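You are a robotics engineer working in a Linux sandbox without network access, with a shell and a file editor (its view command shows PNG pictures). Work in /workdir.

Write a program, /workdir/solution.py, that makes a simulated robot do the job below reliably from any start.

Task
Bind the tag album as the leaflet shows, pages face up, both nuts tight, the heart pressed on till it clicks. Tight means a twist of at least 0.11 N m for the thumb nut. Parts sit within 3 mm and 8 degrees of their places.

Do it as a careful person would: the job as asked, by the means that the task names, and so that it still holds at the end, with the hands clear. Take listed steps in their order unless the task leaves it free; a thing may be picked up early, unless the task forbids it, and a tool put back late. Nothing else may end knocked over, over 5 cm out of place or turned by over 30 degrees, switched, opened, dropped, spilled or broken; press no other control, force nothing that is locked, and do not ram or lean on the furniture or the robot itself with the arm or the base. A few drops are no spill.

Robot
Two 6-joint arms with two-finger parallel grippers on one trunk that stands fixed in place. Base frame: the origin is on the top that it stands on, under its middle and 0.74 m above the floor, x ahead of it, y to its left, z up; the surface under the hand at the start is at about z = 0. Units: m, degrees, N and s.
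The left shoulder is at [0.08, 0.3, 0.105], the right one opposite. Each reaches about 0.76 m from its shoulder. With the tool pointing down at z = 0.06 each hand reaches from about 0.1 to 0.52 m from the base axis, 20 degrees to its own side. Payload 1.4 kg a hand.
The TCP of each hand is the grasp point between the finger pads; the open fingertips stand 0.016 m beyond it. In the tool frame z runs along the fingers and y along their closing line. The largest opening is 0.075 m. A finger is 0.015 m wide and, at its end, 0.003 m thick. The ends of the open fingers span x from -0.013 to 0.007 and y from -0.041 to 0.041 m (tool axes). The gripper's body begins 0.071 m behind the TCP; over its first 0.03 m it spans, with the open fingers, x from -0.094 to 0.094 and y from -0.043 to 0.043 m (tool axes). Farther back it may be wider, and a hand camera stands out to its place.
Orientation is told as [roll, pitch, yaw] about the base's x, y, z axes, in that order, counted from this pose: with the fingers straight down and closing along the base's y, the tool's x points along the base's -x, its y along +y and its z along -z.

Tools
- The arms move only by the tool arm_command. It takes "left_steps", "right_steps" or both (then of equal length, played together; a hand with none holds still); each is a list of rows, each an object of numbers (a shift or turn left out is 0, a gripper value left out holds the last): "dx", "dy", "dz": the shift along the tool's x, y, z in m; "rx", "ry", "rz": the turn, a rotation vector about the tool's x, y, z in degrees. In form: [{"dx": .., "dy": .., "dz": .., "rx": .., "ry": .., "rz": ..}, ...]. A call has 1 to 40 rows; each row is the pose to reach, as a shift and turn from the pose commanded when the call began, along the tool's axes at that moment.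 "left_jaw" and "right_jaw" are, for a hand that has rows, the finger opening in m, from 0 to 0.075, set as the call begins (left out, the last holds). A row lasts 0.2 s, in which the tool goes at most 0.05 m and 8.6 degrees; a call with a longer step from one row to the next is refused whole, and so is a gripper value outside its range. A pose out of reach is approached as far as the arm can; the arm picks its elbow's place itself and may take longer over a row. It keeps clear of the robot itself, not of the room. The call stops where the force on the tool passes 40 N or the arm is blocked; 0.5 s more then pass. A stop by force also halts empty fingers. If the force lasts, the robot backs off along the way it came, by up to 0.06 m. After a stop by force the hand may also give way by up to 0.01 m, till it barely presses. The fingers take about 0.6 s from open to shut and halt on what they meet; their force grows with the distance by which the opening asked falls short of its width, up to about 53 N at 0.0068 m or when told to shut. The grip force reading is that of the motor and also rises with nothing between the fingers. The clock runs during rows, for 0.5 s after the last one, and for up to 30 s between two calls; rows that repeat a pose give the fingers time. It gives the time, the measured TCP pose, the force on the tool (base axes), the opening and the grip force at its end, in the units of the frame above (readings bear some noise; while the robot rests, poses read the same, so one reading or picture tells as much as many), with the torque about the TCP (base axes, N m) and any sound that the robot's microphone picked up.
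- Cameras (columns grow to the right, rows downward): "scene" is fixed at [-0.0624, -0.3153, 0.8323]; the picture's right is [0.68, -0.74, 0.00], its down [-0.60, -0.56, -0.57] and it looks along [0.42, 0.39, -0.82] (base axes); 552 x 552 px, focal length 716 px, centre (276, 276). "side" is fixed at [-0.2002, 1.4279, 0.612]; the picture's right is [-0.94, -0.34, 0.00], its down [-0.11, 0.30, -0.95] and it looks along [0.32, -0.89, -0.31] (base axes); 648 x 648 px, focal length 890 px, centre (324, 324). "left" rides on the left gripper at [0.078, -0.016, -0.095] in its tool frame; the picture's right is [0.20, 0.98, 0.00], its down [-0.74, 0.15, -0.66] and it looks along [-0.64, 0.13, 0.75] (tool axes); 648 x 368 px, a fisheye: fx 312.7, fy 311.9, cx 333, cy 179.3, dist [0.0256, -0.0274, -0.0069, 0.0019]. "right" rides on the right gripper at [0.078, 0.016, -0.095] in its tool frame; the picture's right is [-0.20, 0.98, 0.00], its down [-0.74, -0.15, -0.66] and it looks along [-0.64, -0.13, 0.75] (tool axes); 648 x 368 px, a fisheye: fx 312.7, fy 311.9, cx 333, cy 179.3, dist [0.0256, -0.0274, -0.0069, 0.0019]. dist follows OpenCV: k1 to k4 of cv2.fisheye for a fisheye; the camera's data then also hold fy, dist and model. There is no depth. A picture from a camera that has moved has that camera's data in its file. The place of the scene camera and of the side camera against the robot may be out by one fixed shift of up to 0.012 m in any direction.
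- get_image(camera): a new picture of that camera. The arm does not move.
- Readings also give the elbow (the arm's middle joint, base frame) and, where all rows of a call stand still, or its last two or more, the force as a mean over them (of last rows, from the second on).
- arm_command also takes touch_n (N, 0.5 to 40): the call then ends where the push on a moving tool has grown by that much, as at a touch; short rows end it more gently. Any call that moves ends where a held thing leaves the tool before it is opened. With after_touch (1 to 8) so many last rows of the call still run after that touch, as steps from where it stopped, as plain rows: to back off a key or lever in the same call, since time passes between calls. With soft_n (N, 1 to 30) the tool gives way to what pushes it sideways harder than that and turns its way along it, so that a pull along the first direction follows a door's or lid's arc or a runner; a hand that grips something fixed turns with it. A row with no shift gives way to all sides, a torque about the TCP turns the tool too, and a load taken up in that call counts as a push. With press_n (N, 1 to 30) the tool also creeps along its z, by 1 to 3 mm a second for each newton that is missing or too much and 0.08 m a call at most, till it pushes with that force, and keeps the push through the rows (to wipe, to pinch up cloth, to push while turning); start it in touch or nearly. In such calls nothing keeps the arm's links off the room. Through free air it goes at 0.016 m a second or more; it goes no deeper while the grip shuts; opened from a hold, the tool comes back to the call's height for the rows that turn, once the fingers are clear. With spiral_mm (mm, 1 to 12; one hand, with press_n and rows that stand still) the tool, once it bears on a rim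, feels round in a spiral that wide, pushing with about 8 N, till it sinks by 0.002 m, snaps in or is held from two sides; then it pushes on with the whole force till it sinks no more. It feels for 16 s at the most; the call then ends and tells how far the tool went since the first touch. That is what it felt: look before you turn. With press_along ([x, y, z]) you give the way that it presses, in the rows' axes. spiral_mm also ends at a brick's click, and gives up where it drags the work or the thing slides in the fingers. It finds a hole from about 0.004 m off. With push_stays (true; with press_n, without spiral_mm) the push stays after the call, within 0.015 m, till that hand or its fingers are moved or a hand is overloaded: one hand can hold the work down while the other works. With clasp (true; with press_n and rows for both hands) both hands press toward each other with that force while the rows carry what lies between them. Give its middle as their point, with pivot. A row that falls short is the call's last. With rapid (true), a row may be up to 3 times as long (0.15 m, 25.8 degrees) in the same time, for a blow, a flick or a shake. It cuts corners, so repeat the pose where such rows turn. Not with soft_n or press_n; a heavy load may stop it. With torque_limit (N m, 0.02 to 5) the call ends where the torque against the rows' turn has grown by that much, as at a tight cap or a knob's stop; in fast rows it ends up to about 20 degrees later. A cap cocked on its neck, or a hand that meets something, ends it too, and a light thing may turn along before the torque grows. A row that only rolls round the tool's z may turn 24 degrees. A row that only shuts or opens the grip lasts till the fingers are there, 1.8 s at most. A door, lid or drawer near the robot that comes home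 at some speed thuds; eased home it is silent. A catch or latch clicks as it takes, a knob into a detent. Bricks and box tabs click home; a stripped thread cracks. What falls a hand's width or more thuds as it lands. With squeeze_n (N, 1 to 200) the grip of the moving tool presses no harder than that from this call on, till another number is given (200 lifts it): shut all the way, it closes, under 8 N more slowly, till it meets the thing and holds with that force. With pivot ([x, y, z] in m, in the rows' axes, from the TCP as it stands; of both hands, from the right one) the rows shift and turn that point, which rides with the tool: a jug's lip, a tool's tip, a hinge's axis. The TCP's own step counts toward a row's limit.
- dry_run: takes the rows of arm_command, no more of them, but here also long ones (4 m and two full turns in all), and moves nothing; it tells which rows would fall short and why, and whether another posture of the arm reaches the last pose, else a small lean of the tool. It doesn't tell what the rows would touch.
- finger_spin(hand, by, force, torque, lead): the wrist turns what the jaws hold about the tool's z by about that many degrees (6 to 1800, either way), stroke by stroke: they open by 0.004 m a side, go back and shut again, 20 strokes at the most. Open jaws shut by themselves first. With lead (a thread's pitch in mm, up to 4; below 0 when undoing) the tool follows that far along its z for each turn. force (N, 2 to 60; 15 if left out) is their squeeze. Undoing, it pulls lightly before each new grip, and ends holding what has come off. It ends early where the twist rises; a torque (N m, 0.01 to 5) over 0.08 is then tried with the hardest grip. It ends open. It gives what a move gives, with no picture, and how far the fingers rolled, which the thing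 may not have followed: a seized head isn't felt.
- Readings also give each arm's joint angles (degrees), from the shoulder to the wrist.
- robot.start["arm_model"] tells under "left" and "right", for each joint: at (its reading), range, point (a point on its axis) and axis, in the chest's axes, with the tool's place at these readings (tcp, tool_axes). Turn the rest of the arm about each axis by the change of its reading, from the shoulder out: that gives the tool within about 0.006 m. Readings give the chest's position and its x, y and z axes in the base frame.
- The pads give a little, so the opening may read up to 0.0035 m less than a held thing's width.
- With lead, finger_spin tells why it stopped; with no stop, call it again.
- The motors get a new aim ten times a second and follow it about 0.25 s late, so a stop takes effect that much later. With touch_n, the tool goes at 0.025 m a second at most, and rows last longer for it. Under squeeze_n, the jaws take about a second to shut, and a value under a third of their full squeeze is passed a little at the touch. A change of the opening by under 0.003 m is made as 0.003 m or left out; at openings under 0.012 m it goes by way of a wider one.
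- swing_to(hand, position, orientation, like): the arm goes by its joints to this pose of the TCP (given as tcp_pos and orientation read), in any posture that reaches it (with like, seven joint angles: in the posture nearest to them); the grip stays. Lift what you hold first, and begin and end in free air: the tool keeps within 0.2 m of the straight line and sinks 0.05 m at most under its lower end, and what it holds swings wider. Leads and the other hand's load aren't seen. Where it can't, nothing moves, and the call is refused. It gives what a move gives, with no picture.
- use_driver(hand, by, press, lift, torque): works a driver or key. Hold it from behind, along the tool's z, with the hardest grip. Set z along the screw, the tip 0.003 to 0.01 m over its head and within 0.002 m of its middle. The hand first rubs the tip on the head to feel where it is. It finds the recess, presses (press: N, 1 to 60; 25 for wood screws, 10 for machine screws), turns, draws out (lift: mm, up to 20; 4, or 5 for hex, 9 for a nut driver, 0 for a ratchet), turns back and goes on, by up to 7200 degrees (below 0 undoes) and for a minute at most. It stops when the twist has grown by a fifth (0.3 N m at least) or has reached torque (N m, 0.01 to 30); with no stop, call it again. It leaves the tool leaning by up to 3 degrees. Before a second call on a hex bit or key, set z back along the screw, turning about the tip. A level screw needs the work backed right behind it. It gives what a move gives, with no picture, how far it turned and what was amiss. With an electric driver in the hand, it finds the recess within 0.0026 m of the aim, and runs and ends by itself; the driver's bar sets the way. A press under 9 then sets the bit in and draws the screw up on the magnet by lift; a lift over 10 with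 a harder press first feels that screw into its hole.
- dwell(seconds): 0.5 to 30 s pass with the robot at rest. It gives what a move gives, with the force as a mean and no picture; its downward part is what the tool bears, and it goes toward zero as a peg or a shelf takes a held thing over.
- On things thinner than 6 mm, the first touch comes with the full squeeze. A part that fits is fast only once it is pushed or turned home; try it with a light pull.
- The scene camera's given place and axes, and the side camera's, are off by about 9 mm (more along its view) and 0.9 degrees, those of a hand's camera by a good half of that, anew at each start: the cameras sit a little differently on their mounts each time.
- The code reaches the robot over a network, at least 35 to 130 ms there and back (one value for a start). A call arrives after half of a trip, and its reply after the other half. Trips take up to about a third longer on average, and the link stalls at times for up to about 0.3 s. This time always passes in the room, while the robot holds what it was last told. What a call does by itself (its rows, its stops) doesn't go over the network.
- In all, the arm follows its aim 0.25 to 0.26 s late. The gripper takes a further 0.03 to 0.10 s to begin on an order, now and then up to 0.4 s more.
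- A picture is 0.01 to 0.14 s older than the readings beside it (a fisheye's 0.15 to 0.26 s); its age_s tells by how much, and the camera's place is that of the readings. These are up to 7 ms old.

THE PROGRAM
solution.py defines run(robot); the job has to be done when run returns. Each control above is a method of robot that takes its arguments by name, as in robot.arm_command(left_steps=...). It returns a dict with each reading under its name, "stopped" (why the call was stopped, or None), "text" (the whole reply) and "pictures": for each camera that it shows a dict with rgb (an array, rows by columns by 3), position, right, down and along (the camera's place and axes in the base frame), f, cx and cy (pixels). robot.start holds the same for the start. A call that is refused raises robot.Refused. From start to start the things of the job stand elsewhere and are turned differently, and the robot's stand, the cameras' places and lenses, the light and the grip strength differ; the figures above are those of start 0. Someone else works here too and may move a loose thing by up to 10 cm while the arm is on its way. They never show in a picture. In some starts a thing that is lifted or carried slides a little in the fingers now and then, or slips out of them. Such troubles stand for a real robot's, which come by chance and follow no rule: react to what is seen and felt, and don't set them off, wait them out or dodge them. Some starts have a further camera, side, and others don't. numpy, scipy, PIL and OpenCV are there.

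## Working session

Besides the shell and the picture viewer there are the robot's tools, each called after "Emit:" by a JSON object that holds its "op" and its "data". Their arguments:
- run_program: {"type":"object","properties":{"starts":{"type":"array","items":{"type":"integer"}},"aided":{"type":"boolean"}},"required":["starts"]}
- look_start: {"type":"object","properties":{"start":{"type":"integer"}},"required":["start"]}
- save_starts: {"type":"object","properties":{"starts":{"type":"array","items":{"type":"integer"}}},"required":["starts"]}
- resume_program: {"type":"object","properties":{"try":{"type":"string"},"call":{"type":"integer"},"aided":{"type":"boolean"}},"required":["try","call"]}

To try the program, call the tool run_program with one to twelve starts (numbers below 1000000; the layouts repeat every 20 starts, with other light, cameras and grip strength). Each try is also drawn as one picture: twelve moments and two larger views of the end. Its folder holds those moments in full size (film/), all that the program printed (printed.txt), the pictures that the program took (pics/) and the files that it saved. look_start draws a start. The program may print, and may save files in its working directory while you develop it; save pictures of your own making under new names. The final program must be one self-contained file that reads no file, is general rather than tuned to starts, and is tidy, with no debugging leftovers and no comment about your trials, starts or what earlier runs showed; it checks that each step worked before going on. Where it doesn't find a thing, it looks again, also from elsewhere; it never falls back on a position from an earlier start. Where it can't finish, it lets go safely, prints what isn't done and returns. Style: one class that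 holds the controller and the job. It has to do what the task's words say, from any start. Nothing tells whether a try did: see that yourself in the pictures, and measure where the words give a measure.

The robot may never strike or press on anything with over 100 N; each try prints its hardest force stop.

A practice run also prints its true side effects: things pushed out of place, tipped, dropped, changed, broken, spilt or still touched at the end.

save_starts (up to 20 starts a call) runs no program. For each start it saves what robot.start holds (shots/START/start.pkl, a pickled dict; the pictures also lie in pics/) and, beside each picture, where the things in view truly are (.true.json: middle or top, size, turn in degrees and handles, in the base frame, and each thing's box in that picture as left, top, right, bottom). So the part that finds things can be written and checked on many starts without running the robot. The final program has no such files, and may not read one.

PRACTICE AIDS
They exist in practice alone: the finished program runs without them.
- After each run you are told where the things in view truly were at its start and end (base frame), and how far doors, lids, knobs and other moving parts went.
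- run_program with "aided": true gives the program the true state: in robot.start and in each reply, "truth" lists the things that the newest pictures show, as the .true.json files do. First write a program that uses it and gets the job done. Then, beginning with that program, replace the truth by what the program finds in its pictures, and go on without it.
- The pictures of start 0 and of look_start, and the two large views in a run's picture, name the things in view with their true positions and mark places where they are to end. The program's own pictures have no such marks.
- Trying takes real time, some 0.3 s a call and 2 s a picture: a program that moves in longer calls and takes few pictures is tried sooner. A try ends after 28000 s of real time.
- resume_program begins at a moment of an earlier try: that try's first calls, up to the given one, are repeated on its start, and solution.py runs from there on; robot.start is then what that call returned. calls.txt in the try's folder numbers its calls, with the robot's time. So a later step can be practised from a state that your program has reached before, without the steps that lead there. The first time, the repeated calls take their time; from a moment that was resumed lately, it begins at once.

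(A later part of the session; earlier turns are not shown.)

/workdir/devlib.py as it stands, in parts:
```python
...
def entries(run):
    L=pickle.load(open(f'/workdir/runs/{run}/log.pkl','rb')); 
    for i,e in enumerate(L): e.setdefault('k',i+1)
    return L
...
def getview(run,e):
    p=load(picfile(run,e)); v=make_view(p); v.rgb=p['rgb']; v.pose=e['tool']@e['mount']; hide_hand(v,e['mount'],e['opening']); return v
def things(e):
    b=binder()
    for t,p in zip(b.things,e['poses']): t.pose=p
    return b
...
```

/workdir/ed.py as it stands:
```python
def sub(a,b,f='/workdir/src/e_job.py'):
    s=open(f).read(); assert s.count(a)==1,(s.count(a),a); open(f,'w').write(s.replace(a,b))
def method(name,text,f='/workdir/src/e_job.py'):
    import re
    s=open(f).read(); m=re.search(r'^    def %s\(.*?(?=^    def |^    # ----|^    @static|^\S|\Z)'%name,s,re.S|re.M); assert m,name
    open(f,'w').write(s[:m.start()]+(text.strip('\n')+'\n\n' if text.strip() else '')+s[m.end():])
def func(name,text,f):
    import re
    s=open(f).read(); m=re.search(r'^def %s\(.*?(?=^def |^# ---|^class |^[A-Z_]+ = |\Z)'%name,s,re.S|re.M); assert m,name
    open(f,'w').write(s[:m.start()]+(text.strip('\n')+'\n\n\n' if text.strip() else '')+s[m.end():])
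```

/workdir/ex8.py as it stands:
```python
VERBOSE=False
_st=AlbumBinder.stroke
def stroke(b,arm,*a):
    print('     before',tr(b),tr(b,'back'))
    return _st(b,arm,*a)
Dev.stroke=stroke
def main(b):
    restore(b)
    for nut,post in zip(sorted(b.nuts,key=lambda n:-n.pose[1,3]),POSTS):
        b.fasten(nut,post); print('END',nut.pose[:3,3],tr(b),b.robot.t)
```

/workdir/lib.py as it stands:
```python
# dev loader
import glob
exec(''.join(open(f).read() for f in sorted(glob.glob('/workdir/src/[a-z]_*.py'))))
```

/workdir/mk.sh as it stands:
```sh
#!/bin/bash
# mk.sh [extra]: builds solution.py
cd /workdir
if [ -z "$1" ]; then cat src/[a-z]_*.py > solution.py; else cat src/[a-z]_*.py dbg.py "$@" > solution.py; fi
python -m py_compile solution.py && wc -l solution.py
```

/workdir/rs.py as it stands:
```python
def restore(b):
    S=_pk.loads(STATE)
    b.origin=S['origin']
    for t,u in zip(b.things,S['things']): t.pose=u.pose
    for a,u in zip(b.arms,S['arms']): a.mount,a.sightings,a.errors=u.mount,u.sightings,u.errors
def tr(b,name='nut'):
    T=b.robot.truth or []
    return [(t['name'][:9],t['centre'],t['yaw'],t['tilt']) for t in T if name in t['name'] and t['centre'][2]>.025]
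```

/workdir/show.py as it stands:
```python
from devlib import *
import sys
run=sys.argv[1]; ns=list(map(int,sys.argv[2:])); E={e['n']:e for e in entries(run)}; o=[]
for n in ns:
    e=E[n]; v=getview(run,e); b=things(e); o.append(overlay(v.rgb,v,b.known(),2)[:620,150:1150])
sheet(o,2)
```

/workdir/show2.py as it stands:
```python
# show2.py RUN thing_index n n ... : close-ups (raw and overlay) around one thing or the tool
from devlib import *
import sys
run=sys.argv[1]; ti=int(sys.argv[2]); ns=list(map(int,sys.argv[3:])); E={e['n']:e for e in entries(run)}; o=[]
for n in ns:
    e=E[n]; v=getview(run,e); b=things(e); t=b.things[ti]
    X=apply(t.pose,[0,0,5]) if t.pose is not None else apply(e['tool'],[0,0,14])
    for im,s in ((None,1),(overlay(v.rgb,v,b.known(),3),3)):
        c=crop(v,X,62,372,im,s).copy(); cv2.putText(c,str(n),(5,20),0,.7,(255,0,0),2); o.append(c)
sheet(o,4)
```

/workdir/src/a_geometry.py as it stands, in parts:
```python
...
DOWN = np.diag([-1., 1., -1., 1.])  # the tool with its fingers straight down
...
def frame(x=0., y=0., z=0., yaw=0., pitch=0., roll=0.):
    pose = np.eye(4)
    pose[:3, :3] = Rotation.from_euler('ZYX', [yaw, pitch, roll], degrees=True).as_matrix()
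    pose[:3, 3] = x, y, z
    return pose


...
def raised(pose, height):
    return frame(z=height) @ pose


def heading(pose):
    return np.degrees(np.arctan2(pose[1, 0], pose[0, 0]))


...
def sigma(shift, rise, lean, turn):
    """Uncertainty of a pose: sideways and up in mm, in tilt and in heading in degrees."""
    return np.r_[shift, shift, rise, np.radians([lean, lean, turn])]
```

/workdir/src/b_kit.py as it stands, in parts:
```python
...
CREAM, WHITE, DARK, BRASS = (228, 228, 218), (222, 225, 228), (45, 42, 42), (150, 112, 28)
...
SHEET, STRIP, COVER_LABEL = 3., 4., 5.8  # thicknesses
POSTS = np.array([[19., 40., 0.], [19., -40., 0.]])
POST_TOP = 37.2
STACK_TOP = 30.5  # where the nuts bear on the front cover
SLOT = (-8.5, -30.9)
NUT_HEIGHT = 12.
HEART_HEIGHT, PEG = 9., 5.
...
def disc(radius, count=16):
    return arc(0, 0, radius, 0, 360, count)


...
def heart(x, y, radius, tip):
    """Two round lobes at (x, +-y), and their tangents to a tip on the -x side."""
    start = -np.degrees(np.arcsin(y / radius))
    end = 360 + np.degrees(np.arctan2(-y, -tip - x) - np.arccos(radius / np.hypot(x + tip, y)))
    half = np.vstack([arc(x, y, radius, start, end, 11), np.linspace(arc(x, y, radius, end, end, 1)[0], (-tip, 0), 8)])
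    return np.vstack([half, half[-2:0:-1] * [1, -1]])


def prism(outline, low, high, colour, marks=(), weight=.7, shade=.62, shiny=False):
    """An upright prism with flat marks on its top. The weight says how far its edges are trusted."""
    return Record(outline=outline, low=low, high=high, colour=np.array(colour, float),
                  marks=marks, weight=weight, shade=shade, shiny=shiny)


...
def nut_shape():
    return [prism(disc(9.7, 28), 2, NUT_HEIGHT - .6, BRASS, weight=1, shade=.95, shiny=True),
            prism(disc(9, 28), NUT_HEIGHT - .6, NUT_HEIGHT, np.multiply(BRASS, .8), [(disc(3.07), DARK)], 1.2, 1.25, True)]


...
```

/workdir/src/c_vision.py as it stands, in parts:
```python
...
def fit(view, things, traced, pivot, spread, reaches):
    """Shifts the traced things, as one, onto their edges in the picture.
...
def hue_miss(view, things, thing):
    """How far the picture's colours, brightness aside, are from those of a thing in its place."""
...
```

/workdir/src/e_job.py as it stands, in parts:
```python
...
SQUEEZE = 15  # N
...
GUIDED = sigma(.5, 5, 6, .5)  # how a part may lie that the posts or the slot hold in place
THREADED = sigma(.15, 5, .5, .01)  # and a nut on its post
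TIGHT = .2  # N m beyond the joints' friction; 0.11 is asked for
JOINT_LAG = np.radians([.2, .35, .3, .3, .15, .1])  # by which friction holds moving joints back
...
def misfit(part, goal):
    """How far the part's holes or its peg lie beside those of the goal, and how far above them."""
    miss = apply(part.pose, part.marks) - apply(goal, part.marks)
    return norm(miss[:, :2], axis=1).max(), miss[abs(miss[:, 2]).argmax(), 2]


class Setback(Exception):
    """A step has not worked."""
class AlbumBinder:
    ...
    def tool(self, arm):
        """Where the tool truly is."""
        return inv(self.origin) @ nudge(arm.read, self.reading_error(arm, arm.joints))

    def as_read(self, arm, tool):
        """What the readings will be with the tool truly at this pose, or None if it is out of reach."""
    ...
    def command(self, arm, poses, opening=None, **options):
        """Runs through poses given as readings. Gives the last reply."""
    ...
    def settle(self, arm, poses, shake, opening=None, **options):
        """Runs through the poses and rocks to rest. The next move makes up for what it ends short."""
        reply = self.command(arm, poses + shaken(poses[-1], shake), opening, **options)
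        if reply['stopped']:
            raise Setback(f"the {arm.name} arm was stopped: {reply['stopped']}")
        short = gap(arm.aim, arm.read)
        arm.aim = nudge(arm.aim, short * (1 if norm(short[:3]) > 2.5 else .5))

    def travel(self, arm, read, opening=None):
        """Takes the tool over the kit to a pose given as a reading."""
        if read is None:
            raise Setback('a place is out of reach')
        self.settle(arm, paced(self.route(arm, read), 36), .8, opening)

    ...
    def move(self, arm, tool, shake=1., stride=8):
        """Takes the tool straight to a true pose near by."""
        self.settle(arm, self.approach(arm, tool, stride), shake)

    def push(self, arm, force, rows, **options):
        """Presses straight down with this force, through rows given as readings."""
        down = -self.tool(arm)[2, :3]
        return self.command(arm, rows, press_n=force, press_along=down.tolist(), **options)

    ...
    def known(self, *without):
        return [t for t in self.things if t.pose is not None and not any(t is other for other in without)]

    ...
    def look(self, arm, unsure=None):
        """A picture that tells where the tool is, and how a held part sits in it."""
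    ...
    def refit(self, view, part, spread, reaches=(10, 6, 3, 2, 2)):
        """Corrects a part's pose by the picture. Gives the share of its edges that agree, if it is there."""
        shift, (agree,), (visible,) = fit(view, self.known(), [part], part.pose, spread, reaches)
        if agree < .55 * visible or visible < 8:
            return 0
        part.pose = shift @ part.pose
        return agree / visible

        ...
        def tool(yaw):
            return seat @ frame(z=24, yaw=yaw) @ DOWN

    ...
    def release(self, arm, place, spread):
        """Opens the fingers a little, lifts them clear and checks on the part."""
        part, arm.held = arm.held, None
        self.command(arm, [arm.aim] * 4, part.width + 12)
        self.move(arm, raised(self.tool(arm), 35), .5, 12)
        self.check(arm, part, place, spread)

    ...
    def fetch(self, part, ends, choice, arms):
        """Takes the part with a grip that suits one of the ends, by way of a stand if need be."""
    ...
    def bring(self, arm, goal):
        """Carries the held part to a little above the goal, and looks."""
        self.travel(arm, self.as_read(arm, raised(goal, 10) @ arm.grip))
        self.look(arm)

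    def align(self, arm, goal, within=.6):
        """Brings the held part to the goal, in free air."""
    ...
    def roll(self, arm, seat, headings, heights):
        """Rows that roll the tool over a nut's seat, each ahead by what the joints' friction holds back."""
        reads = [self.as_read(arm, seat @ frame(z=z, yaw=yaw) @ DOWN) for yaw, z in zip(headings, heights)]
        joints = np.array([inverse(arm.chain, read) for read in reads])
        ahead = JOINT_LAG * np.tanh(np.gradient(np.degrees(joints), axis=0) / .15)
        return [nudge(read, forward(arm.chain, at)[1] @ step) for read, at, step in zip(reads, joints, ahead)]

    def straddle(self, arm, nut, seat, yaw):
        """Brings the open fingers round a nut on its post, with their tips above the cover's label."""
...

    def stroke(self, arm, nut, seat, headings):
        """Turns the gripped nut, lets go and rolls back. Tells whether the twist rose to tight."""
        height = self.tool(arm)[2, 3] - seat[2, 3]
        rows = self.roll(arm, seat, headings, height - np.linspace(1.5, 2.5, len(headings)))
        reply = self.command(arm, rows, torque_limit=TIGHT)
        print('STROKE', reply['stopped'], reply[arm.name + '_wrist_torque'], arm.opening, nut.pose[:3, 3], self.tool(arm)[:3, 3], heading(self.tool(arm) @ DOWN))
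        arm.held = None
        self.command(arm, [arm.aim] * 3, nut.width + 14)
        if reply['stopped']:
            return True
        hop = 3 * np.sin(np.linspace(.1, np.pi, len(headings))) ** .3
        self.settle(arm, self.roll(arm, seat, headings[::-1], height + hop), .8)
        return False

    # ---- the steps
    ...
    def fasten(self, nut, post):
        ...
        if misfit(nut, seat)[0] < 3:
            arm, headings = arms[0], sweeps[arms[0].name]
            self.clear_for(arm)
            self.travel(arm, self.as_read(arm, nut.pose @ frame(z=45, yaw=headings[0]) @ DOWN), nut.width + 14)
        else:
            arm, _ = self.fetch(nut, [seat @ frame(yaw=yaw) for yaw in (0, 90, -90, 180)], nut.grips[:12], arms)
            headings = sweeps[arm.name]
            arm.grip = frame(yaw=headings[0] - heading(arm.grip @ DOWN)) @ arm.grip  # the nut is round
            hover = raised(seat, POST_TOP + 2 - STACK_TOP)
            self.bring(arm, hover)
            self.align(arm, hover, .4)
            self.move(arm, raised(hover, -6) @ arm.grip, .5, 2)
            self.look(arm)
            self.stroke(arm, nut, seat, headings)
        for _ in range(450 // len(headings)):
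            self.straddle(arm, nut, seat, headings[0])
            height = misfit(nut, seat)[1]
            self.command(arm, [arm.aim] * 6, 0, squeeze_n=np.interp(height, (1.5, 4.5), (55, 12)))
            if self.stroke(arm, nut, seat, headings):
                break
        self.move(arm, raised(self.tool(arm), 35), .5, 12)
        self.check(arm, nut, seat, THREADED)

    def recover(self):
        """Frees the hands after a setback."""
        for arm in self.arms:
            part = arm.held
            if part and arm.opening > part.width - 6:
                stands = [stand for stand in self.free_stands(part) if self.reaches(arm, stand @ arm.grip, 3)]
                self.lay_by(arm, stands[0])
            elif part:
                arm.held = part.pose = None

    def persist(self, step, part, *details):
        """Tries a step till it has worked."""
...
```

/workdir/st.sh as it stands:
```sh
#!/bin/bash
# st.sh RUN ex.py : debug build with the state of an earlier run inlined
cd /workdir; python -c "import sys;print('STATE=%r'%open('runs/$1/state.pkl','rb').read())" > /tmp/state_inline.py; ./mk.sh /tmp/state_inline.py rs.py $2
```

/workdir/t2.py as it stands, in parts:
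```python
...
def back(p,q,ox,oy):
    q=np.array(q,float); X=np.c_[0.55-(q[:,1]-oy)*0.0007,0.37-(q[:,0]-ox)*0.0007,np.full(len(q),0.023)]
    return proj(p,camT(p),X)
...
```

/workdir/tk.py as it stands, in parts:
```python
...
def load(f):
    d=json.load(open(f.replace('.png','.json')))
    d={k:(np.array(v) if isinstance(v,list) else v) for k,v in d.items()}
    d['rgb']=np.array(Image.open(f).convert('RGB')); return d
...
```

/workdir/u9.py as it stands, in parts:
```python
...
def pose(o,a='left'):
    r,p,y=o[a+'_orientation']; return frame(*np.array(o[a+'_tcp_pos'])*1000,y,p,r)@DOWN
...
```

Emit:
{"op": "resume_program", "data": {"try": "014_start0", "call": 278, "aided": true}}

```text
start 0: the program ran to its end; ended at 736 s after 31 calls; force stops 0; side effects: album nut is still touched; picture: runs/024_start0/film.png
truly, at the start (base frame, m): spine strip middle [0.307, -0.045, 0.021], turned 0.0 degrees; album page middle [0.377, 0.27, 0.022], turned -90.0 degrees; spine strip middle [0.307, -0.091, 0.021], turned 0.0 degrees; album page middle [0.277, 0.27, 0.022], turned -90.0 degrees; spine strip middle [0.307, -0.137, 0.021], turned 0.0 degrees; album page middle [0.472, 0.27, 0.022], turned -90.0 degrees; spine strip middle [0.307, -0.183, 0.021], turned 0.0 degrees; album front cover middle [0.467, -0.125, 0.023], turned -90.0 degrees; thumb nut middle [0.415, -0.004, 0.017], turned -146.0 degrees; thumb nut middle [0.505, 0.083, 0.017], turned 89.0 degrees; heart brad middle [0.417, 0.07, 0.018], turned 41.0 degrees; folded teal t-shirt middle [0.332, -0.334, 0.03], turned -89.0 degrees; folded teal t-shirt middle [0.338, -0.329, 0.01], turned -91.0 degrees; yellow t-shirt middle [0.364, 0.483, 0.037], its own corners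 (two of the hem, then the upper outer ends) [[0.378, 0.434, 0.005], [0.318, 0.452, 0.006], [0.277, 0.481, 0.005], [0.377, 0.518, 0.006]], the middle of its top edge [0.318, 0.465, 0.051], 18% lying open; t-shirt basket middle [0.352, 0.48, 0.033], turned 0.0 degrees; album kit board middle [0.372, 0.07, 0.01], turned -90.0 degrees
truly, at the end (base frame, m): album page middle [0.338, 0.07, 0.022], turned -90.0 degrees; album page middle [0.337, 0.071, 0.029], turned -90.0 degrees; album page middle [0.338, 0.071, 0.036], turned -90.0 degrees; album front cover middle [0.338, 0.07, 0.044], turned -90.0 degrees; thumb nut middle [0.415, -0.004, 0.017], turned -146.0 degrees; thumb nut middle [0.356, 0.11, 0.055], turned 76.0 degrees; heart brad middle [0.417, 0.07, 0.018], turned 41.0 degrees; album back cover middle [0.337, 0.07, 0.031], turned -90.0 degrees; album kit board middle [0.372, 0.07, 0.01], turned -90.0 degrees; folded teal t-shirt middle [0.332, -0.334, 0.03], turned -89.0 degrees; folded teal t-shirt middle [0.338, -0.329, 0.01], turned -91.0 degrees; album leaflet middle [0.638, 0.053, 0.133], turned -91.0 degrees; yellow t-shirt middle [0.364, 0.483, 0.037], its own corners (two of the hem, then the upper outer ends) [[0.378, 0.434, 0.005], [0.318, 0.452, 0.006], [0.277, 0.481, 0.005], [0.377, 0.518, 0.006]], the middle of its top edge [0.318, 0.465, 0.051], 18% lying open; t-shirt basket middle [0.352, 0.48, 0.033], turned 0.0 degrees
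TAKE 6 thumb nut left grip [ 0.  0. 20.] [90.  0.  0.]
  held: opening 19.2 grip [-0.03  0.44 19.59] [90.24  0.06 -0.11]
Traceback (most recent call last):
  File "solution.py", line 1330, in run
    try: main(b)
         ~~~~^^^
  File "solution.py", line 1351, in main
    b.fasten(nut,post); print('END',nut.pose[:3,3],tr(b),b.robot.t)
    ~~~~~~~~^^^^^^^^^^
  File "solution.py", line 1238, in fasten
    self.align(arm, hover, .4)
    ~~~~~~~~~~^^^^^^^^^^^^^^^^
  File "solution.py", line 1117, in align
    raise Setback(f'the {arm.held.name} does not come to rest over its place')
<run_path>.Setback: the thumb nut does not come to rest over its place

cpu 5.535282689 t 735.3
```

```bash
cd /workdir; cat runs/024_start0/printed.txt | cut -c1-290
```

```text
TAKE 6 thumb nut left grip [ 0.  0. 20.] [90.  0.  0.]
  held: opening 19.2 grip [-0.03  0.44 19.59] [90.24  0.06 -0.11]
Traceback (most recent call last):
  File "solution.py", line 1330, in run
    try: main(b)
         ~~~~^^^
  File "solution.py", line 1351, in main
    b.fasten(nut,post); print('END',nut.pose[:3,3],tr(b),b.robot.t)
    ~~~~~~~~^^^^^^^^^^
  File "solution.py", line 1238, in fasten
    self.align(arm, hover, .4)
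    ~~~~~~~~~~^^^^^^^^^^^^^^^^
  File "solution.py", line 1117, in align
    raise Setback(f'the {arm.held.name} does not come to rest over its place')
<run_path>.Setback: the thumb nut does not come to rest over its place

cpu 5.535282689 t 735.3
```

```bash
cd /workdir; cat > al.py <<'E'
# al.py RUN from to : looks with tool and held pose
from devlib import *
import sys,pickle
run=sys.argv[1]; a,z=int(sys.argv[2]),int(sys.argv[3])
C={n:(k,kw,o) for n,k,kw,o in pickle.load(open(f'runs/{run}/calls.pkl','rb'))}
eul=lambda P:Rotation.from_matrix(P[:3,:3]).as_euler('ZYX',degrees=True).round(1)
for e in entries(run):
    if a<=e['n']<=z:
        h=e['held']; o=C[e['n']][2]; p=C[e['n']-1]
        st=p[1].get(e['arm']+'_steps',[{}])[-1]
        print(e['n'],e['arm'][0],'ok' if e['ok'] else 'FAIL','cmd',np.array([st.get(k,0)*1000 for k in('dx','dy','dz')]).round(1),'tool',e['tool'][:3,3].round(1),'d',(e['tool']-e['pred'])[:3,3].round(1),'op %.1f'%e['opening'],
          '' if h is None or e['poses'][h] is None else 'held %d %s %s'%(h,e['poses'][h][:3,3].round(1),eul(e['poses'][h])),
          [(t['centre'],t['tilt']) for t in (o.get('truth') or []) if len(sys.argv)>4 and any(w in t['name'] for w in sys.argv[4:]) and t['centre'][2]>.025])
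E
python al.py 024_start0 10 31 nut back
```

```text
10 l ok cmd [ 0.4  1.3 23.9] tool [132.5  13.3  19.9] d [-0.2  0.   0.3] op 37.5  [([0.337, 0.07, 0.029], 0)]
13 l ok cmd [ -0.4  -0.5 -21.5] tool [133.1  13.7  42.7] d [0.2 0.3 0.4] op 19.2 held 13 [133.1  13.2  23.1] [ 0.   0.  -0.1] [([0.505, 0.083, 0.039], 0), ([0.337, 0.07, 0.029], 0)]
15 l ok cmd [-29.8 147.1 -27.1] tool [-16.3  40.9  68. ] d [-0.2  0.1  0.8] op 19.2 held 13 [-16.3  40.5  48.4] [ 0.1 -0.1 -0.1] [([0.356, 0.111, 0.064], 0), ([0.337, 0.07, 0.029], 0)]
17 l ok cmd [ 0.3 -0.3 10. ] tool [-16.1  40.   56.9] d [-0.1 -0.3 -0.4] op 19.2 held 13 [-16.1  39.6  37.3] [ 0.1 -0.2  0.1] [([0.357, 0.11, 0.053], 0), ([0.337, 0.07, 0.029], 0)]
19 l ok cmd [-0.4 -0.1 -1.1] tool [-16.1  39.9  57.2] d [-0.3 -0.2 -0.1] op 19.2 held 13 [-16.2  39.6  37.6] [0.1 0.  0.3] [([0.357, 0.11, 0.053], 1), ([0.337, 0.07, 0.03], 1)]
21 l ok cmd [-0.4 -0.2 -0.8] tool [-16.3  39.9  57.2] d [ 0.2 -0.9 -0.4] op 19.2 held 13 [-16.4  39.5  37.6] [-0.1  0.1  0.3] [([0.356, 0.11, 0.053], 0), ([0.337, 0.07, 0.03], 0)]
23 l ok cmd [-0.7  0.  -1. ] tool [-16.2  39.6  58.2] d [-0.4 -0.2  0.1] op 19.2 held 13 [-16.3  39.1  38.6] [-0.2  0.2 -0.1] [([0.356, 0.11, 0.054], 1), ([0.337, 0.07, 0.03], 1)]
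25 l ok cmd [-0.6 -0.2 -0.3] tool [-16.1  39.2  58.9] d [0.5 0.  0. ] op 19.2 held 13 [-16.2  38.6  39.3] [ 0.   0.1 -0.3] [([0.356, 0.11, 0.055], 1), ([0.337, 0.07, 0.031], 1)]
27 l ok cmd [-0.6  0.2  0.1] tool [-16.1  39.7  59.1] d [0.2 0.6 0.2] op 19.2 held 13 [-16.1  39.1  39.5] [-0.  -0.  -0.4] [([0.356, 0.11, 0.055], 1), ([0.337, 0.07, 0.031], 1)]
29 l ok cmd [-0.1  0.   0.2] tool [-16.1  39.4  58.5] d [-0.5 -0.6 -0.1] op 19.2 held 13 [-16.2  38.9  38.9] [-0.1  0.1 -0.1] [([0.356, 0.11, 0.055], 1), ([0.337, 0.07, 0.03], 1)]
31 l ok cmd [-0.9 -0.2 -0.2] tool [-16.   39.4  58.8] d [-0.2 -0.4 -0.1] op 19.2 held 13 [-16.1  39.   39.2] [-0.2  0.1 -0.1] [([0.356, 0.11, 0.055], 1), ([0.337, 0.07, 0.031], 1)]
```

```bash
cd /workdir; python - <<'E'
from ed import *
sub("hover = raised(seat, POST_TOP + 2 - STACK_TOP)","hover = raised(seat, POST_TOP + 4.5 - STACK_TOP)")
sub("self.align(arm, hover, .4)\n            self.move(arm, raised(hover, -6) @ arm.grip, .5, 2)","self.align(arm, hover, .5)\n            self.move(arm, raised(hover, -8.5) @ arm.grip, .5, 2)")
E
./st.sh 014_start0 ex8.py
```

```text
1351 solution.py
```

Emit:
{"op": "resume_program", "data": {"try": "014_start0", "call": 278, "aided": true}}

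```text
start 0: the program ran to its end; ended at 1116 s after 160 calls; force stops 0; side effects: none; picture: runs/025_start0/film.png
truly, at the start (base frame, m): spine strip middle [0.307, -0.045, 0.021], turned 0.0 degrees; album page middle [0.377, 0.27, 0.022], turned -90.0 degrees; spine strip middle [0.307, -0.091, 0.021], turned 0.0 degrees; album page middle [0.277, 0.27, 0.022], turned -90.0 degrees; spine strip middle [0.307, -0.137, 0.021], turned 0.0 degrees; album page middle [0.472, 0.27, 0.022], turned -90.0 degrees; spine strip middle [0.307, -0.183, 0.021], turned 0.0 degrees; album front cover middle [0.467, -0.125, 0.023], turned -90.0 degrees; thumb nut middle [0.415, -0.004, 0.017], turned -146.0 degrees; thumb nut middle [0.505, 0.083, 0.017], turned 89.0 degrees; heart brad middle [0.417, 0.07, 0.018], turned 41.0 degrees; folded teal t-shirt middle [0.332, -0.334, 0.03], turned -89.0 degrees; folded teal t-shirt middle [0.338, -0.329, 0.01], turned -91.0 degrees; yellow t-shirt middle [0.364, 0.483, 0.037], its own corners (two of the hem, then the upper outer ends) [[0.378, 0.434, 0.005], [0.318, 0.452, 0.006], [0.277, 0.481, 0.005], [0.377, 0.518, 0.006]], the middle of its top edge [0.318, 0.465, 0.051], 18% lying open; t-shirt basket middle [0.352, 0.48, 0.033], turned 0.0 degrees; album kit board middle [0.372, 0.07, 0.01], turned -90.0 degrees
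truly, at the end (base frame, m): spine strip middle [0.356, 0.07, 0.015], turned -91.0 degrees; album page middle [0.337, 0.07, 0.021], turned -91.0 degrees; spine strip middle [0.356, 0.07, 0.022], turned -91.0 degrees; album page middle [0.337, 0.071, 0.028], turned -91.0 degrees; spine strip middle [0.356, 0.07, 0.029], turned 89.0 degrees; album page middle [0.337, 0.071, 0.035], turned -91.0 degrees; spine strip middle [0.356, 0.07, 0.036], turned 89.0 degrees; album front cover middle [0.337, 0.07, 0.043], turned -91.0 degrees; thumb nut middle [0.415, -0.004, 0.017], turned -146.0 degrees; thumb nut middle [0.356, 0.11, 0.047], turned 168.0 degrees; heart brad middle [0.417, 0.07, 0.018], turned 41.0 degrees; album kit board middle [0.372, 0.07, 0.01], turned -90.0 degrees; album back cover middle [0.337, 0.07, 0.029], turned -91.0 degrees; folded teal t-shirt middle [0.332, -0.334, 0.03], turned -89.0 degrees; folded teal t-shirt middle [0.338, -0.329, 0.01], turned -91.0 degrees; album leaflet middle [0.638, 0.053, 0.133], turned -91.0 degrees
('thumb nut', [0.356, 0.11, 0.047], -110.0, 0)] [('album bac', [0.337, 0.07, 0.029], -91.0, 0)]
STROKE None [-0.06, 0.0, 0.25] 18.4 [-15.99  39.98  31.24] [-14.51  42.07  55.64] -143.33707260286027
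     before [('thumb nut', [0.356, 0.11, 0.047], -116.0, 0)] [('album bac', [0.337, 0.07, 0.029], -91.0, 0)]
STROKE None [-0.06, 0.01, 0.29] 18.599999999999998 [-16.08  39.97  31.26] [-16.3   40.52  53.92] -143.0360200214439
     before [('thumb nut', [0.356, 0.11, 0.047], 174.0, 0)] [('album bac', [0.337, 0.07, 0.029], -90.0, 0)]
STROKE None [-0.07, -0.11, 0.28] 18.599999999999998 [-16.09  39.98  31.39] [-14.91  41.52  53.74] -143.33524606667015
     before [('thumb nut', [0.356, 0.11, 0.047], 169.0, 0)] [('album bac', [0.337, 0.07, 0.029], -91.0, 0)]
STROKE None [-0.01, -0.09, 0.43] 18.599999999999998 [-16.02  39.97  30.98] [-14.18  43.27  54.35] -142.8320389188712
     before [('thumb nut', [0.356, 0.11, 0.047], 168.0, 0)] [('album bac', [0.337, 0.07, 0.029], -91.0, 0)]
STROKE None [-0.06, 0.03, 0.44] 18.599999999999998 [-16.03  39.98  30.75] [-15.18  41.58  55.22] -142.93106378150011
     before [('thumb nut', [0.356, 0.11, 0.047], 168.0, 0)] [('album bac', [0.337, 0.07, 0.029], -91.0, 0)]
STROKE None [-0.03, 0.0, 0.48] 18.599999999999998 [-16.02  39.97  30.95] [-14.9   41.27  55.54] -142.83258758053842
END [-15.96  39.99  30.63] [('thumb nut', [0.356, 0.11, 0.047], 168.0, 0)] 1089.9
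TAKE 155 thumb nut left grip [ 0.  0. 20.] [-150.    0.    0.]
Traceback (most recent call last):
  File "solution.py", line 1330, in run
    try: main(b)
         ~~~~^^^
  File "solution.py", line 1351, in main
    b.fasten(nut,post); print('END',nut.pose[:3,3],tr(b),b.robot.t)
    ~~~~~~~~^^^^^^^^^^
  File "solution.py", line 1233, in fasten
    arm, _ = self.fetch(nut, [seat @ frame(yaw=yaw) for yaw in (0, 90, -90, 180)], nut.grips[:12], arms)
             ~~~~~~~~~~^^^^^^^^^^^^^^^^^^^^^^^^^^^^^^^^^^^^^^^^^^^^^^^^^^^^^^^^^^^^^^^^^^^^^^^^^^^^^^^^^
  File "solution.py", line 1101, in fetch
    self.take(arm, part, grip)
    ~~~~~~~~~^^^^^^^^^^^^^^^^^
  File "solution.py", line 1317, in take
    super().take(arm,part,grip); print('  held: opening %.1f grip'%arm.opening,arm.grip[:3,3],Rotation.from_matrix((arm.grip@DOWN)[:3,:3]).as_euler('ZYX',degrees=True))
    ~~~~~~~~~~~~^^^^^^^^^^^^^^^
  File "solution.py", line 1049, in take
    raise Setback(f'the {part.name} is no longer where it was')
<run_path>.Setback: the thumb nut is no longer where it was

cpu 21.843640272 t 1115.6
```

```bash
cd /workdir; cat runs/025_start0/printed.txt | sed "s/'thumb nut', //g; s/'album bac', //g" | cut -c1-250
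```

```text
TAKE 6 thumb nut left grip [ 0.  0. 20.] [90.  0.  0.]
  held: opening 19.2 grip [-0.02 -1.05 20.5 ] [89.94 -0.03 -0.06]
     before [([0.356, 0.11, 0.053], 79.0, 0)] [([0.337, 0.07, 0.029], -90.0, 0)]
STROKE None [-0.06, -0.01, 0.04] 19.2 [-16.19  39.55  37.3 ] [-14.65  41.91  56.41] -145.2442492233088
     before [([0.356, 0.11, 0.052], -145.0, 0)] [([0.337, 0.07, 0.029], -90.0, 0)]
STROKE None [-0.05, 0.1, 0.08] 19.2 [-16.13  39.97  36.58] [-15.76  40.97  57.09] -145.24355390884375
     before [([0.356, 0.11, 0.051], -9.0, 0)] [([0.337, 0.07, 0.029], -90.0, 0)]
STROKE None [-0.04, -0.03, 0.05] 19.2 [-16.08  39.97  35.5 ] [-15.56  41.43  56.81] -145.04569322408452
     before [([0.356, 0.11, 0.051], 127.0, 0)] [([0.337, 0.07, 0.029], -91.0, 0)]
STROKE None [-0.03, 0.01, 0.06] 19.2 [-16.04  39.97  35.04] [-15.84  41.32  54.64] -144.74560216953697
     before [([0.356, 0.11, 0.05], -95.0, 0)] [([0.337, 0.07, 0.029], -91.0, 0)]
STROKE None [0.04, 0.1, 0.04] 18.9 [-16.07  39.96  34.43] [-15.55  41.51  54.87] -145.2431849526
     before [([0.356, 0.11, 0.05], 42.0, 0)] [([0.337, 0.07, 0.029], -90.0, 0)]
STROKE None [-0.07, -0.01, 0.06] 18.9 [-16.04  39.96  33.67] [-16.23  41.01  54.83] -144.94120973490982
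     before [([0.356, 0.11, 0.049], 178.0, 0)] [([0.337, 0.07, 0.029], -91.0, 0)]
STROKE None [-0.09, 0.07, 0.04] 18.599999999999998 [-16.01  39.97  32.99] [-16.23  40.91  54.83] -144.9419637171558
     before [([0.356, 0.11, 0.048], -46.0, 0)] [([0.337, 0.07, 0.029], -90.0, 0)]
STROKE None [0.04, -0.06, 0.05] 18.599999999999998 [-16.12  39.98  32.68] [-15.82  41.2   54.03] -145.3399559990759
     before [([0.356, 0.11, 0.048], 90.0, 0)] [([0.337, 0.07, 0.029], -90.0, 0)]
STROKE None [-0.08, -0.04, 0.37] 18.599999999999998 [-16.18  39.97  32.02] [-15.41  42.01  54.85] -142.9393010703371
     before [([0.356, 0.11, 0.047], -110.0, 0)] [([0.337, 0.07, 0.029], -91.0, 0)]
STROKE None [-0.06, 0.0, 0.25] 18.4 [-15.99  39.98  31.24] [-14.51  42.07  55.64] -143.33707260286027
     before [([0.356, 0.11, 0.047], -116.0, 0)] [([0.337, 0.07, 0.029], -91.0, 0)]
STROKE None [-0.06, 0.01, 0.29] 18.599999999999998 [-16.08  39.97  31.26] [-16.3   40.52  53.92] -143.0360200214439
     before [([0.356, 0.11, 0.047], 174.0, 0)] [([0.337, 0.07, 0.029], -90.0, 0)]
STROKE None [-0.07, -0.11, 0.28] 18.599999999999998 [-16.09  39.98  31.39] [-14.91  41.52  53.74] -143.33524606667015
     before [([0.356, 0.11, 0.047], 169.0, 0)] [([0.337, 0.07, 0.029], -91.0, 0)]
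STROKE None [-0.01, -0.09, 0.43] 18.599999999999998 [-16.02  39.97  30.98] [-14.18  43.27  54.35] -142.8320389188712
     before [([0.356, 0.11, 0.047], 168.0, 0)] [([0.337, 0.07, 0.029], -91.0, 0)]
STROKE None [-0.06, 0.03, 0.44] 18.599999999999998 [-16.03  39.98  30.75] [-15.18  41.58  55.22] -142.93106378150011
     before [([0.356, 0.11, 0.047], 168.0, 0)] [([0.337, 0.07, 0.029], -91.0, 0)]
STROKE None [-0.03, 0.0, 0.48] 18.599999999999998 [-16.02  39.97  30.95] [-14.9   41.27  55.54] -142.83258758053842
END [-15.96  39.99  30.63] [([0.356, 0.11, 0.047], 168.0, 0)] 1089.9
TAKE 155 thumb nut left grip [ 0.  0. 20.] [-150.    0.    0.]
Traceback (most recent call last):
  File "solution.py", line 1330, in run
    try: main(b)
         ~~~~^^^
  File "solution.py", line 1351, in main
    b.fasten(nut,post); print('END',nut.pose[:3,3],tr(b),b.robot.t)
    ~~~~~~~~^^^^^^^^^^
  File "solution.py", line 1233, in fasten
    arm, _ = self.fetch(nut, [seat @ frame(yaw=yaw) for yaw in (0, 90, -90, 180)], nut.grips[:12], arms)
             ~~~~~~~~~~^^^^^^^^^^^^^^^^^^^^^^^^^^^^^^^^^^^^^^^^^^^^^^^^^^^^^^^^^^^^^^^^^^^^^^^^^^^^^^^^^
  File "solution.py", line 1101, in fetch
    self.take(arm, part, grip)
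    ~~~~~~~~~^^^^^^^^^^^^^^^^^
  File "solution.py", line 1317, in take
    super().take(arm,part,grip); print('  held: opening %.1f grip'%arm.opening,arm.grip[:3,3],Rotation.from_matrix((arm.grip@DOWN)[:3,:3]).as_euler('ZYX',degrees=True))
    ~~~~~~~~~~~~^^^^^^^^^^^^^^^
  File "solution.py", line 1049, in take
    raise Setback(f'the {part.name} is no longer where it was')
<run_path>.Setback: the thumb nut is no longer where it was

cpu 21.843640272 t 1115.6
```

```bash
cd /workdir; python al.py 025_start0 150 170; python show2.py 025_start0 14 157 159;  python show.py 025_start0 157 159 2>/dev/null; cp v/a.png v/b.png; python show2.py 025_start0 14 157 159; cat devlib.py
```

```text
158 l ok cmd [0. 0. 0.] tool [ 43.2 -74.9  45.7] d [ 0.4 -0.5  0.1] op 36.7  []
160 l ok cmd [-0.3 -0.4 25.4] tool [ 42.7 -74.6  20.5] d [ 0.  -0.2  0.2] op 36.7  []
from lib import *
import pickle,json,glob
from PIL import Image
from tk import load
np.set_printoptions(precision=2,suppress=True,linewidth=200)
exec(open('/workdir/dbg.py').read().split('LOG=[]')[0])
class FakeRobot:
    def __init__(s): s.start=pickle.load(open('/workdir/shots/0/start.pkl','rb'))
def binder(): return AlbumBinder(FakeRobot())
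def entries(run):
    L=pickle.load(open(f'/workdir/runs/{run}/log.pkl','rb')); 
    for i,e in enumerate(L): e.setdefault('k',i+1)
    return L
def picfile(run,e):
    return sorted([f for f in glob.glob(f"/workdir/runs/{run}/pics/*.png") if '/000_' not in f],key=lambda f:int(f.split('/')[-1].split('_')[0]))[e['k']]
def getview(run,e):
    p=load(picfile(run,e)); v=make_view(p); v.rgb=p['rgb']; v.pose=e['tool']@e['mount']; hide_hand(v,e['mount'],e['opening']); return v
def things(e):
    b=binder()
    for t,p in zip(b.things,e['poses']): t.pose=p
    return b
def crop(v,X,r=40,out=300,im=None,s=1):
    u,w=np.round(project(v,apply(inv(v.pose),np.array([X],float)))[0]).astype(int)
    im=v.rgb if im is None else im
    P=np.pad(im,((400*s,400*s),(400*s,400*s),(0,0))); u=np.clip(u,-300,900); w=np.clip(w,-300,700)
    return cv2.resize(P[(w-r+400)*s:(w+r+400)*s,(u-r+400)*s:(u+r+400)*s],(out,out),interpolation=cv2.INTER_CUBIC)
def sheet(ims,cols,f='/workdir/v/a.png'):
    ims=list(ims); ims+=[np.zeros_like(ims[0])]*(-len(ims)%cols)
    Image.fromarray(np.vstack([np.hstack(ims[i:i+cols]) for i in range(0,len(ims),cols)])).save(f)Traceback (most recent call last):
  File "/workdir/show2.py", line 6, in <module>
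    e=E[n]; v=getview(run,e); b=things(e); t=b.things[ti]
      ~^^^
KeyError: 157
Traceback (most recent call last):
  File "/workdir/show2.py", line 6, in <module>
    e=E[n]; v=getview(run,e); b=things(e); t=b.things[ti]
      ~^^^
KeyError: 157
```

```bash
cd /workdir; python show2.py 025_start0 14 158 160; cat > t10.py <<'E'
from devlib import *
run='025_start0'; E={e['n']:e for e in entries(run)}
for n in (158,160):
    e=E[n]; v=getview(run,e); b=things(E[158]); p=b.things[14]
    s,a,vis=fit(v,b.known(),[p],p.pose,p.spread,(10,6,3,2,2)); p.pose=s@p.pose
    print(n,a,vis,p.pose[:3,3],hue_miss(v,b.known(),p))
E
python t10.py
```

```text
158 [17.82] [19.67] [ 42.78 -74.38   0.08] 0.051862577028150905
160 [12.86] [23.67] [ 42.74 -74.11   0.08] 0.06432989242335337
```

View /workdir/v/a.png

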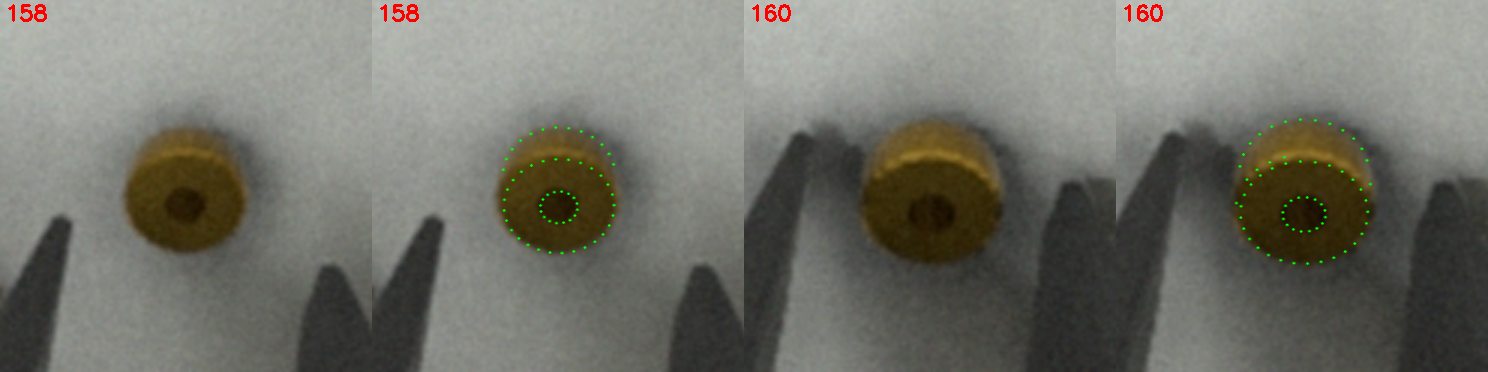

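```bash
cd /workdir; cat > t11.py <<'E'
from devlib import *
import lib
D=[]
for run,step in (('019_start0',1),('022_start0',3),('024_start0',2),('025_start0',3)):
    L=entries(run)
    for e in L[::step]+L[-2:]:
        b=things(e); 
        if not e['ok']: continue
        c=[i for i in (13,14) if e['poses'][i] is not None and norm((e['poses'][i]-e['tool'])[:2,3])<12]
        if not c: continue
        p=b.things[c[0]]; kind='held' if e['held'] is not None else 'post' if p.pose[2,3]>20 else 'board'
        if kind=='post' and run=='022_start0': continue
        D.append((getview(run,e),b,p,kind,p.pose))
from collections import Counter
print(Counter(d[3] for d in D))
def shape(r,lo,ch,rt,rh):
    return [prism(disc(r,28),lo,12-ch,BRASS,weight=1,shade=.95,shiny=True),prism(disc(rt,28),12-ch,12,np.multiply(BRASS,.8),[(disc(rh),DARK)],1.2,1.25,True)]
def score(*a):
    o={}
    for v,b,p,kind,pose in D:
        p.shape=shape(*a); p.pose=pose
        sp={'held':p.slide,'post':THREADED,'board':p.spread}[kind]
        s,ag,vis=fit(v,b.known(),[p],p.pose,sp,(5,3,2)); o.setdefault(kind,[]).append(np.r_[ag/vis,vis,((s@pose)-pose)[:3,3]])
    return ' '.join('%s %.2f/%.2f v%.0f dz%.1f'%(k,np.mean(x,0)[0],np.min(x,0)[0],np.mean(x,0)[1],np.mean(x,0)[4]) for k,x in o.items())
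for a in [(9.7,2,.6,9,3.07),(10,2,.6,9,3.07),(10,2,.6,9.4,3.07),(10,1,.6,9.4,3.07),(9.85,2,.6,9.4,3.07),(9.85,1,.6,9.4,3.07),(9.85,3,.6,9.4,3.07),(9.85,2,.6,9.4,3.3),(9.85,2,.2,9.8,3.3),(10,2,.2,9.9,3.3),(10.15,2,.6,9.4,3.3)]:
    print(a,score(*a))
E
python t11.py
```

```text
Counter({'held': 15, 'board': 13, 'post': 11})
(9.7, 2, 0.6, 9, 3.07) board 0.79/0.54 v22 dz0.1 held 0.82/0.79 v15 dz0.4 post 0.80/0.71 v27 dz0.1
(10, 2, 0.6, 9, 3.07) board 0.79/0.71 v21 dz0.1 held 0.82/0.77 v15 dz0.5 post 0.81/0.73 v25 dz-0.0
(10, 2, 0.6, 9.4, 3.07) board 0.76/0.52 v24 dz-0.1 held 0.80/0.74 v14 dz-0.2 post 0.79/0.64 v27 dz-0.5
(10, 1, 0.6, 9.4, 3.07) board 0.76/0.53 v24 dz-0.1 held 0.80/0.74 v14 dz-0.2 post 0.79/0.64 v27 dz-0.5
(9.85, 2, 0.6, 9.4, 3.07) board 0.77/0.52 v26 dz-0.1 held 0.80/0.76 v14 dz-0.2 post 0.78/0.63 v29 dz-0.5
(9.85, 1, 0.6, 9.4, 3.07) board 0.76/0.52 v26 dz-0.1 held 0.80/0.74 v14 dz-0.2 post 0.78/0.63 v29 dz-0.5
(9.85, 3, 0.6, 9.4, 3.07) board 0.78/0.51 v26 dz-0.1 held 0.83/0.81 v14 dz-0.2 post 0.78/0.63 v29 dz-0.5
(9.85, 2, 0.6, 9.4, 3.3) board 0.77/0.53 v26 dz-0.1 held 0.80/0.76 v14 dz-0.2 post 0.78/0.62 v29 dz-0.6
(9.85, 2, 0.2, 9.8, 3.3) board 0.64/0.44 v26 dz-0.2 held 0.77/0.71 v12 dz-0.8 post 0.74/0.51 v27 dz-1.2
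(10, 2, 0.2, 9.9, 3.3) board 0.62/0.38 v25 dz-0.2 held 0.74/0.71 v11 dz-0.8 post 0.73/0.52 v26 dz-1.3
(10.15, 2, 0.6, 9.4, 3.3) board 0.78/0.56 v23 dz-0.1 held 0.81/0.79 v15 dz-0.2 post 0.81/0.66 v26 dz-0.6
```

```bash
cd /workdir; python - <<'E'
s=open('t11.py').read()
s=s[:s.index("for a in [")]+'''for a in [(10,2,.6,9,3.07),(10,3,.6,9,3.07),(10,3,.9,9,3.07),(10,3,.6,8.7,3.07),(10,3,.9,8.7,3.07),(10.15,3,.9,9,3.07),(10,4,.9,9,3.07),(10,3,1.2,9,3.07),(10,3,.6,9,2.9),(10,3,.6,9,3.25)]:
    print(a,score(*a))
'''
open('t11.py','w').write(s)
E
python t11.py
```

```text
Counter({'held': 15, 'board': 13, 'post': 11})
(10, 2, 0.6, 9, 3.07) board 0.79/0.71 v21 dz0.1 held 0.82/0.77 v15 dz0.5 post 0.81/0.73 v25 dz-0.0
(10, 3, 0.6, 9, 3.07) board 0.80/0.71 v21 dz0.1 held 0.84/0.82 v14 dz0.5 post 0.81/0.73 v25 dz-0.0
(10, 3, 0.9, 9, 3.07) board 0.79/0.55 v23 dz0.1 held 0.85/0.80 v15 dz0.4 post 0.82/0.70 v26 dz0.0
(10, 3, 0.6, 8.7, 3.07) board 0.67/0.51 v18 dz0.1 held 0.73/0.66 v10 dz-0.1 post 0.69/0.62 v22 dz0.2
(10, 3, 0.9, 8.7, 3.07) board 0.67/0.50 v18 dz0.1 held 0.75/0.65 v9 dz0.7 post 0.73/0.67 v21 dz0.3
(10.15, 3, 0.9, 9, 3.07) board 0.77/0.65 v22 dz0.1 held 0.83/0.78 v13 dz0.4 post 0.81/0.70 v26 dz0.0
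(10, 4, 0.9, 9, 3.07) board 0.79/0.57 v23 dz0.1 held 0.86/0.82 v15 dz0.4 post 0.83/0.70 v26 dz0.0
(10, 3, 1.2, 9, 3.07) board 0.79/0.54 v24 dz0.1 held 0.85/0.79 v14 dz0.4 post 0.82/0.67 v27 dz0.0
(10, 3, 0.6, 9, 2.9) board 0.79/0.70 v21 dz0.1 held 0.84/0.81 v14 dz0.5 post 0.81/0.74 v24 dz-0.0
(10, 3, 0.6, 9, 3.25) board 0.80/0.71 v21 dz0.1 held 0.84/0.82 v14 dz0.5 post 0.81/0.74 v25 dz-0.0
```

```bash
cd /workdir; python - <<'E'
from ed import *
sub("prism(disc(9.7, 28), 2, NUT_HEIGHT","prism(disc(10, 28), 3, NUT_HEIGHT",'src/b_kit.py')
sub("TIGHT = .2  # N m beyond the joints' friction; 0.11 is asked for","TIGHT = .16  # N m beyond what a free nut reads; 0.11 is asked for")
method('stroke','''
    def stroke(self, arm, nut, seat, headings):
        """Turns the gripped nut, lets go and rolls back. Gives the twist at the end of the turn."""
        height = self.tool(arm)[2, 3] - seat[2, 3]
        reply = self.command(arm, self.roll(arm, seat, headings, height - np.linspace(1.5, 2.5, len(headings))))
        print('STROKE', reply['stopped'], reply[arm.name + '_wrist_torque'], arm.opening, nut.pose[:3, 3], self.tool(arm)[:3, 3], heading(self.tool(arm) @ DOWN))
        arm.held = None
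        self.command(arm, [arm.aim] * 3, nut.width + 14)
        if reply['stopped']:
            raise Setback(f"the {arm.name} arm was stopped: {reply['stopped']}")
        hop = 3 * np.sin(np.linspace(.1, np.pi, len(headings))) ** .3
        self.settle(arm, self.roll(arm, seat, headings[::-1], height + hop), .8)
        return reply[arm.name + '_wrist_torque'][2]
''')
s=open('src/e_job.py').read()
a=s.index("        for _ in range(450 // len(headings)):"); z=s.index("    def recover(self):")
s=s[:a]+'''        twists, squeeze = [.08, .08], 40
        for _ in range(450 // len(headings)):
            self.straddle(arm, nut, seat, headings[0])
            height = misfit(nut, seat)[1]
            if height < 2 and twists[-1] - np.median(twists[:-1]) >= TIGHT:
                self.move(arm, raised(self.tool(arm), 35), .5, 12)
                return
            squeeze += 5 * (height < 1)
            self.command(arm, [arm.aim] * 6, 0, squeeze_n=squeeze if height < 3.5 else SQUEEZE)
            twists.append(self.stroke(arm, nut, seat, headings))
        raise Setback('the thumb nut does not come tight')

    def pin(self, heart):
        """Sets the heart's peg into the cover's slot and presses it on."""
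        slot = frame(*SLOT, SHEET + COVER_LABEL)
        arm, goal = self.fetch(heart, [self.cover.pose @ slot], heart.grips, self.arms)
        self.refit(self.bring(arm, raised(goal, PEG + 6)), self.cover, sigma(1, .3, .3, 1), (4, 3, 2))
        goal = self.cover.pose @ slot
        self.align(arm, raised(goal, PEG + 3), .5)
        self.move(arm, raised(goal, 1) @ arm.grip, .6, 2)
        self.look(arm)
        print('IN', misfit(heart, goal))
        self.command(arm, [arm.aim] * 3, 0, squeeze_n=50)
        for force in (6, 12, 20, 28):
            reply = self.push(arm, force, [arm.aim] * 10)
            self.look(arm)
            print('PUSH', force, misfit(heart, goal), reply['text'])
        self.release(arm, goal, GUIDED)
        print('END', misfit(heart, goal))

'''+s[z:]
open('src/e_job.py','w').write(s)
sub("""        self.travel(arm, self.as_read(arm, raised(goal, 10) @ arm.grip))
        self.look(arm)""","""        self.travel(arm, self.as_read(arm, raised(goal, 10) @ arm.grip))
        return self.look(arm)""")
E
cat > ex8.py <<'E'
VERBOSE=False
def main(b):
    global VERBOSE
    restore(b)
    for nut,post in zip(sorted(b.nuts,key=lambda n:-n.pose[1,3]),POSTS):
        b.persist(b.fasten,nut,post); print('END',nut.pose[:3,3],tr(b),b.robot.t,b.robot.n)
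    VERBOSE=True
    b.pin(b.heart)
E
./st.sh 014_start0 ex8.py
```

```text
1369 solution.py
```

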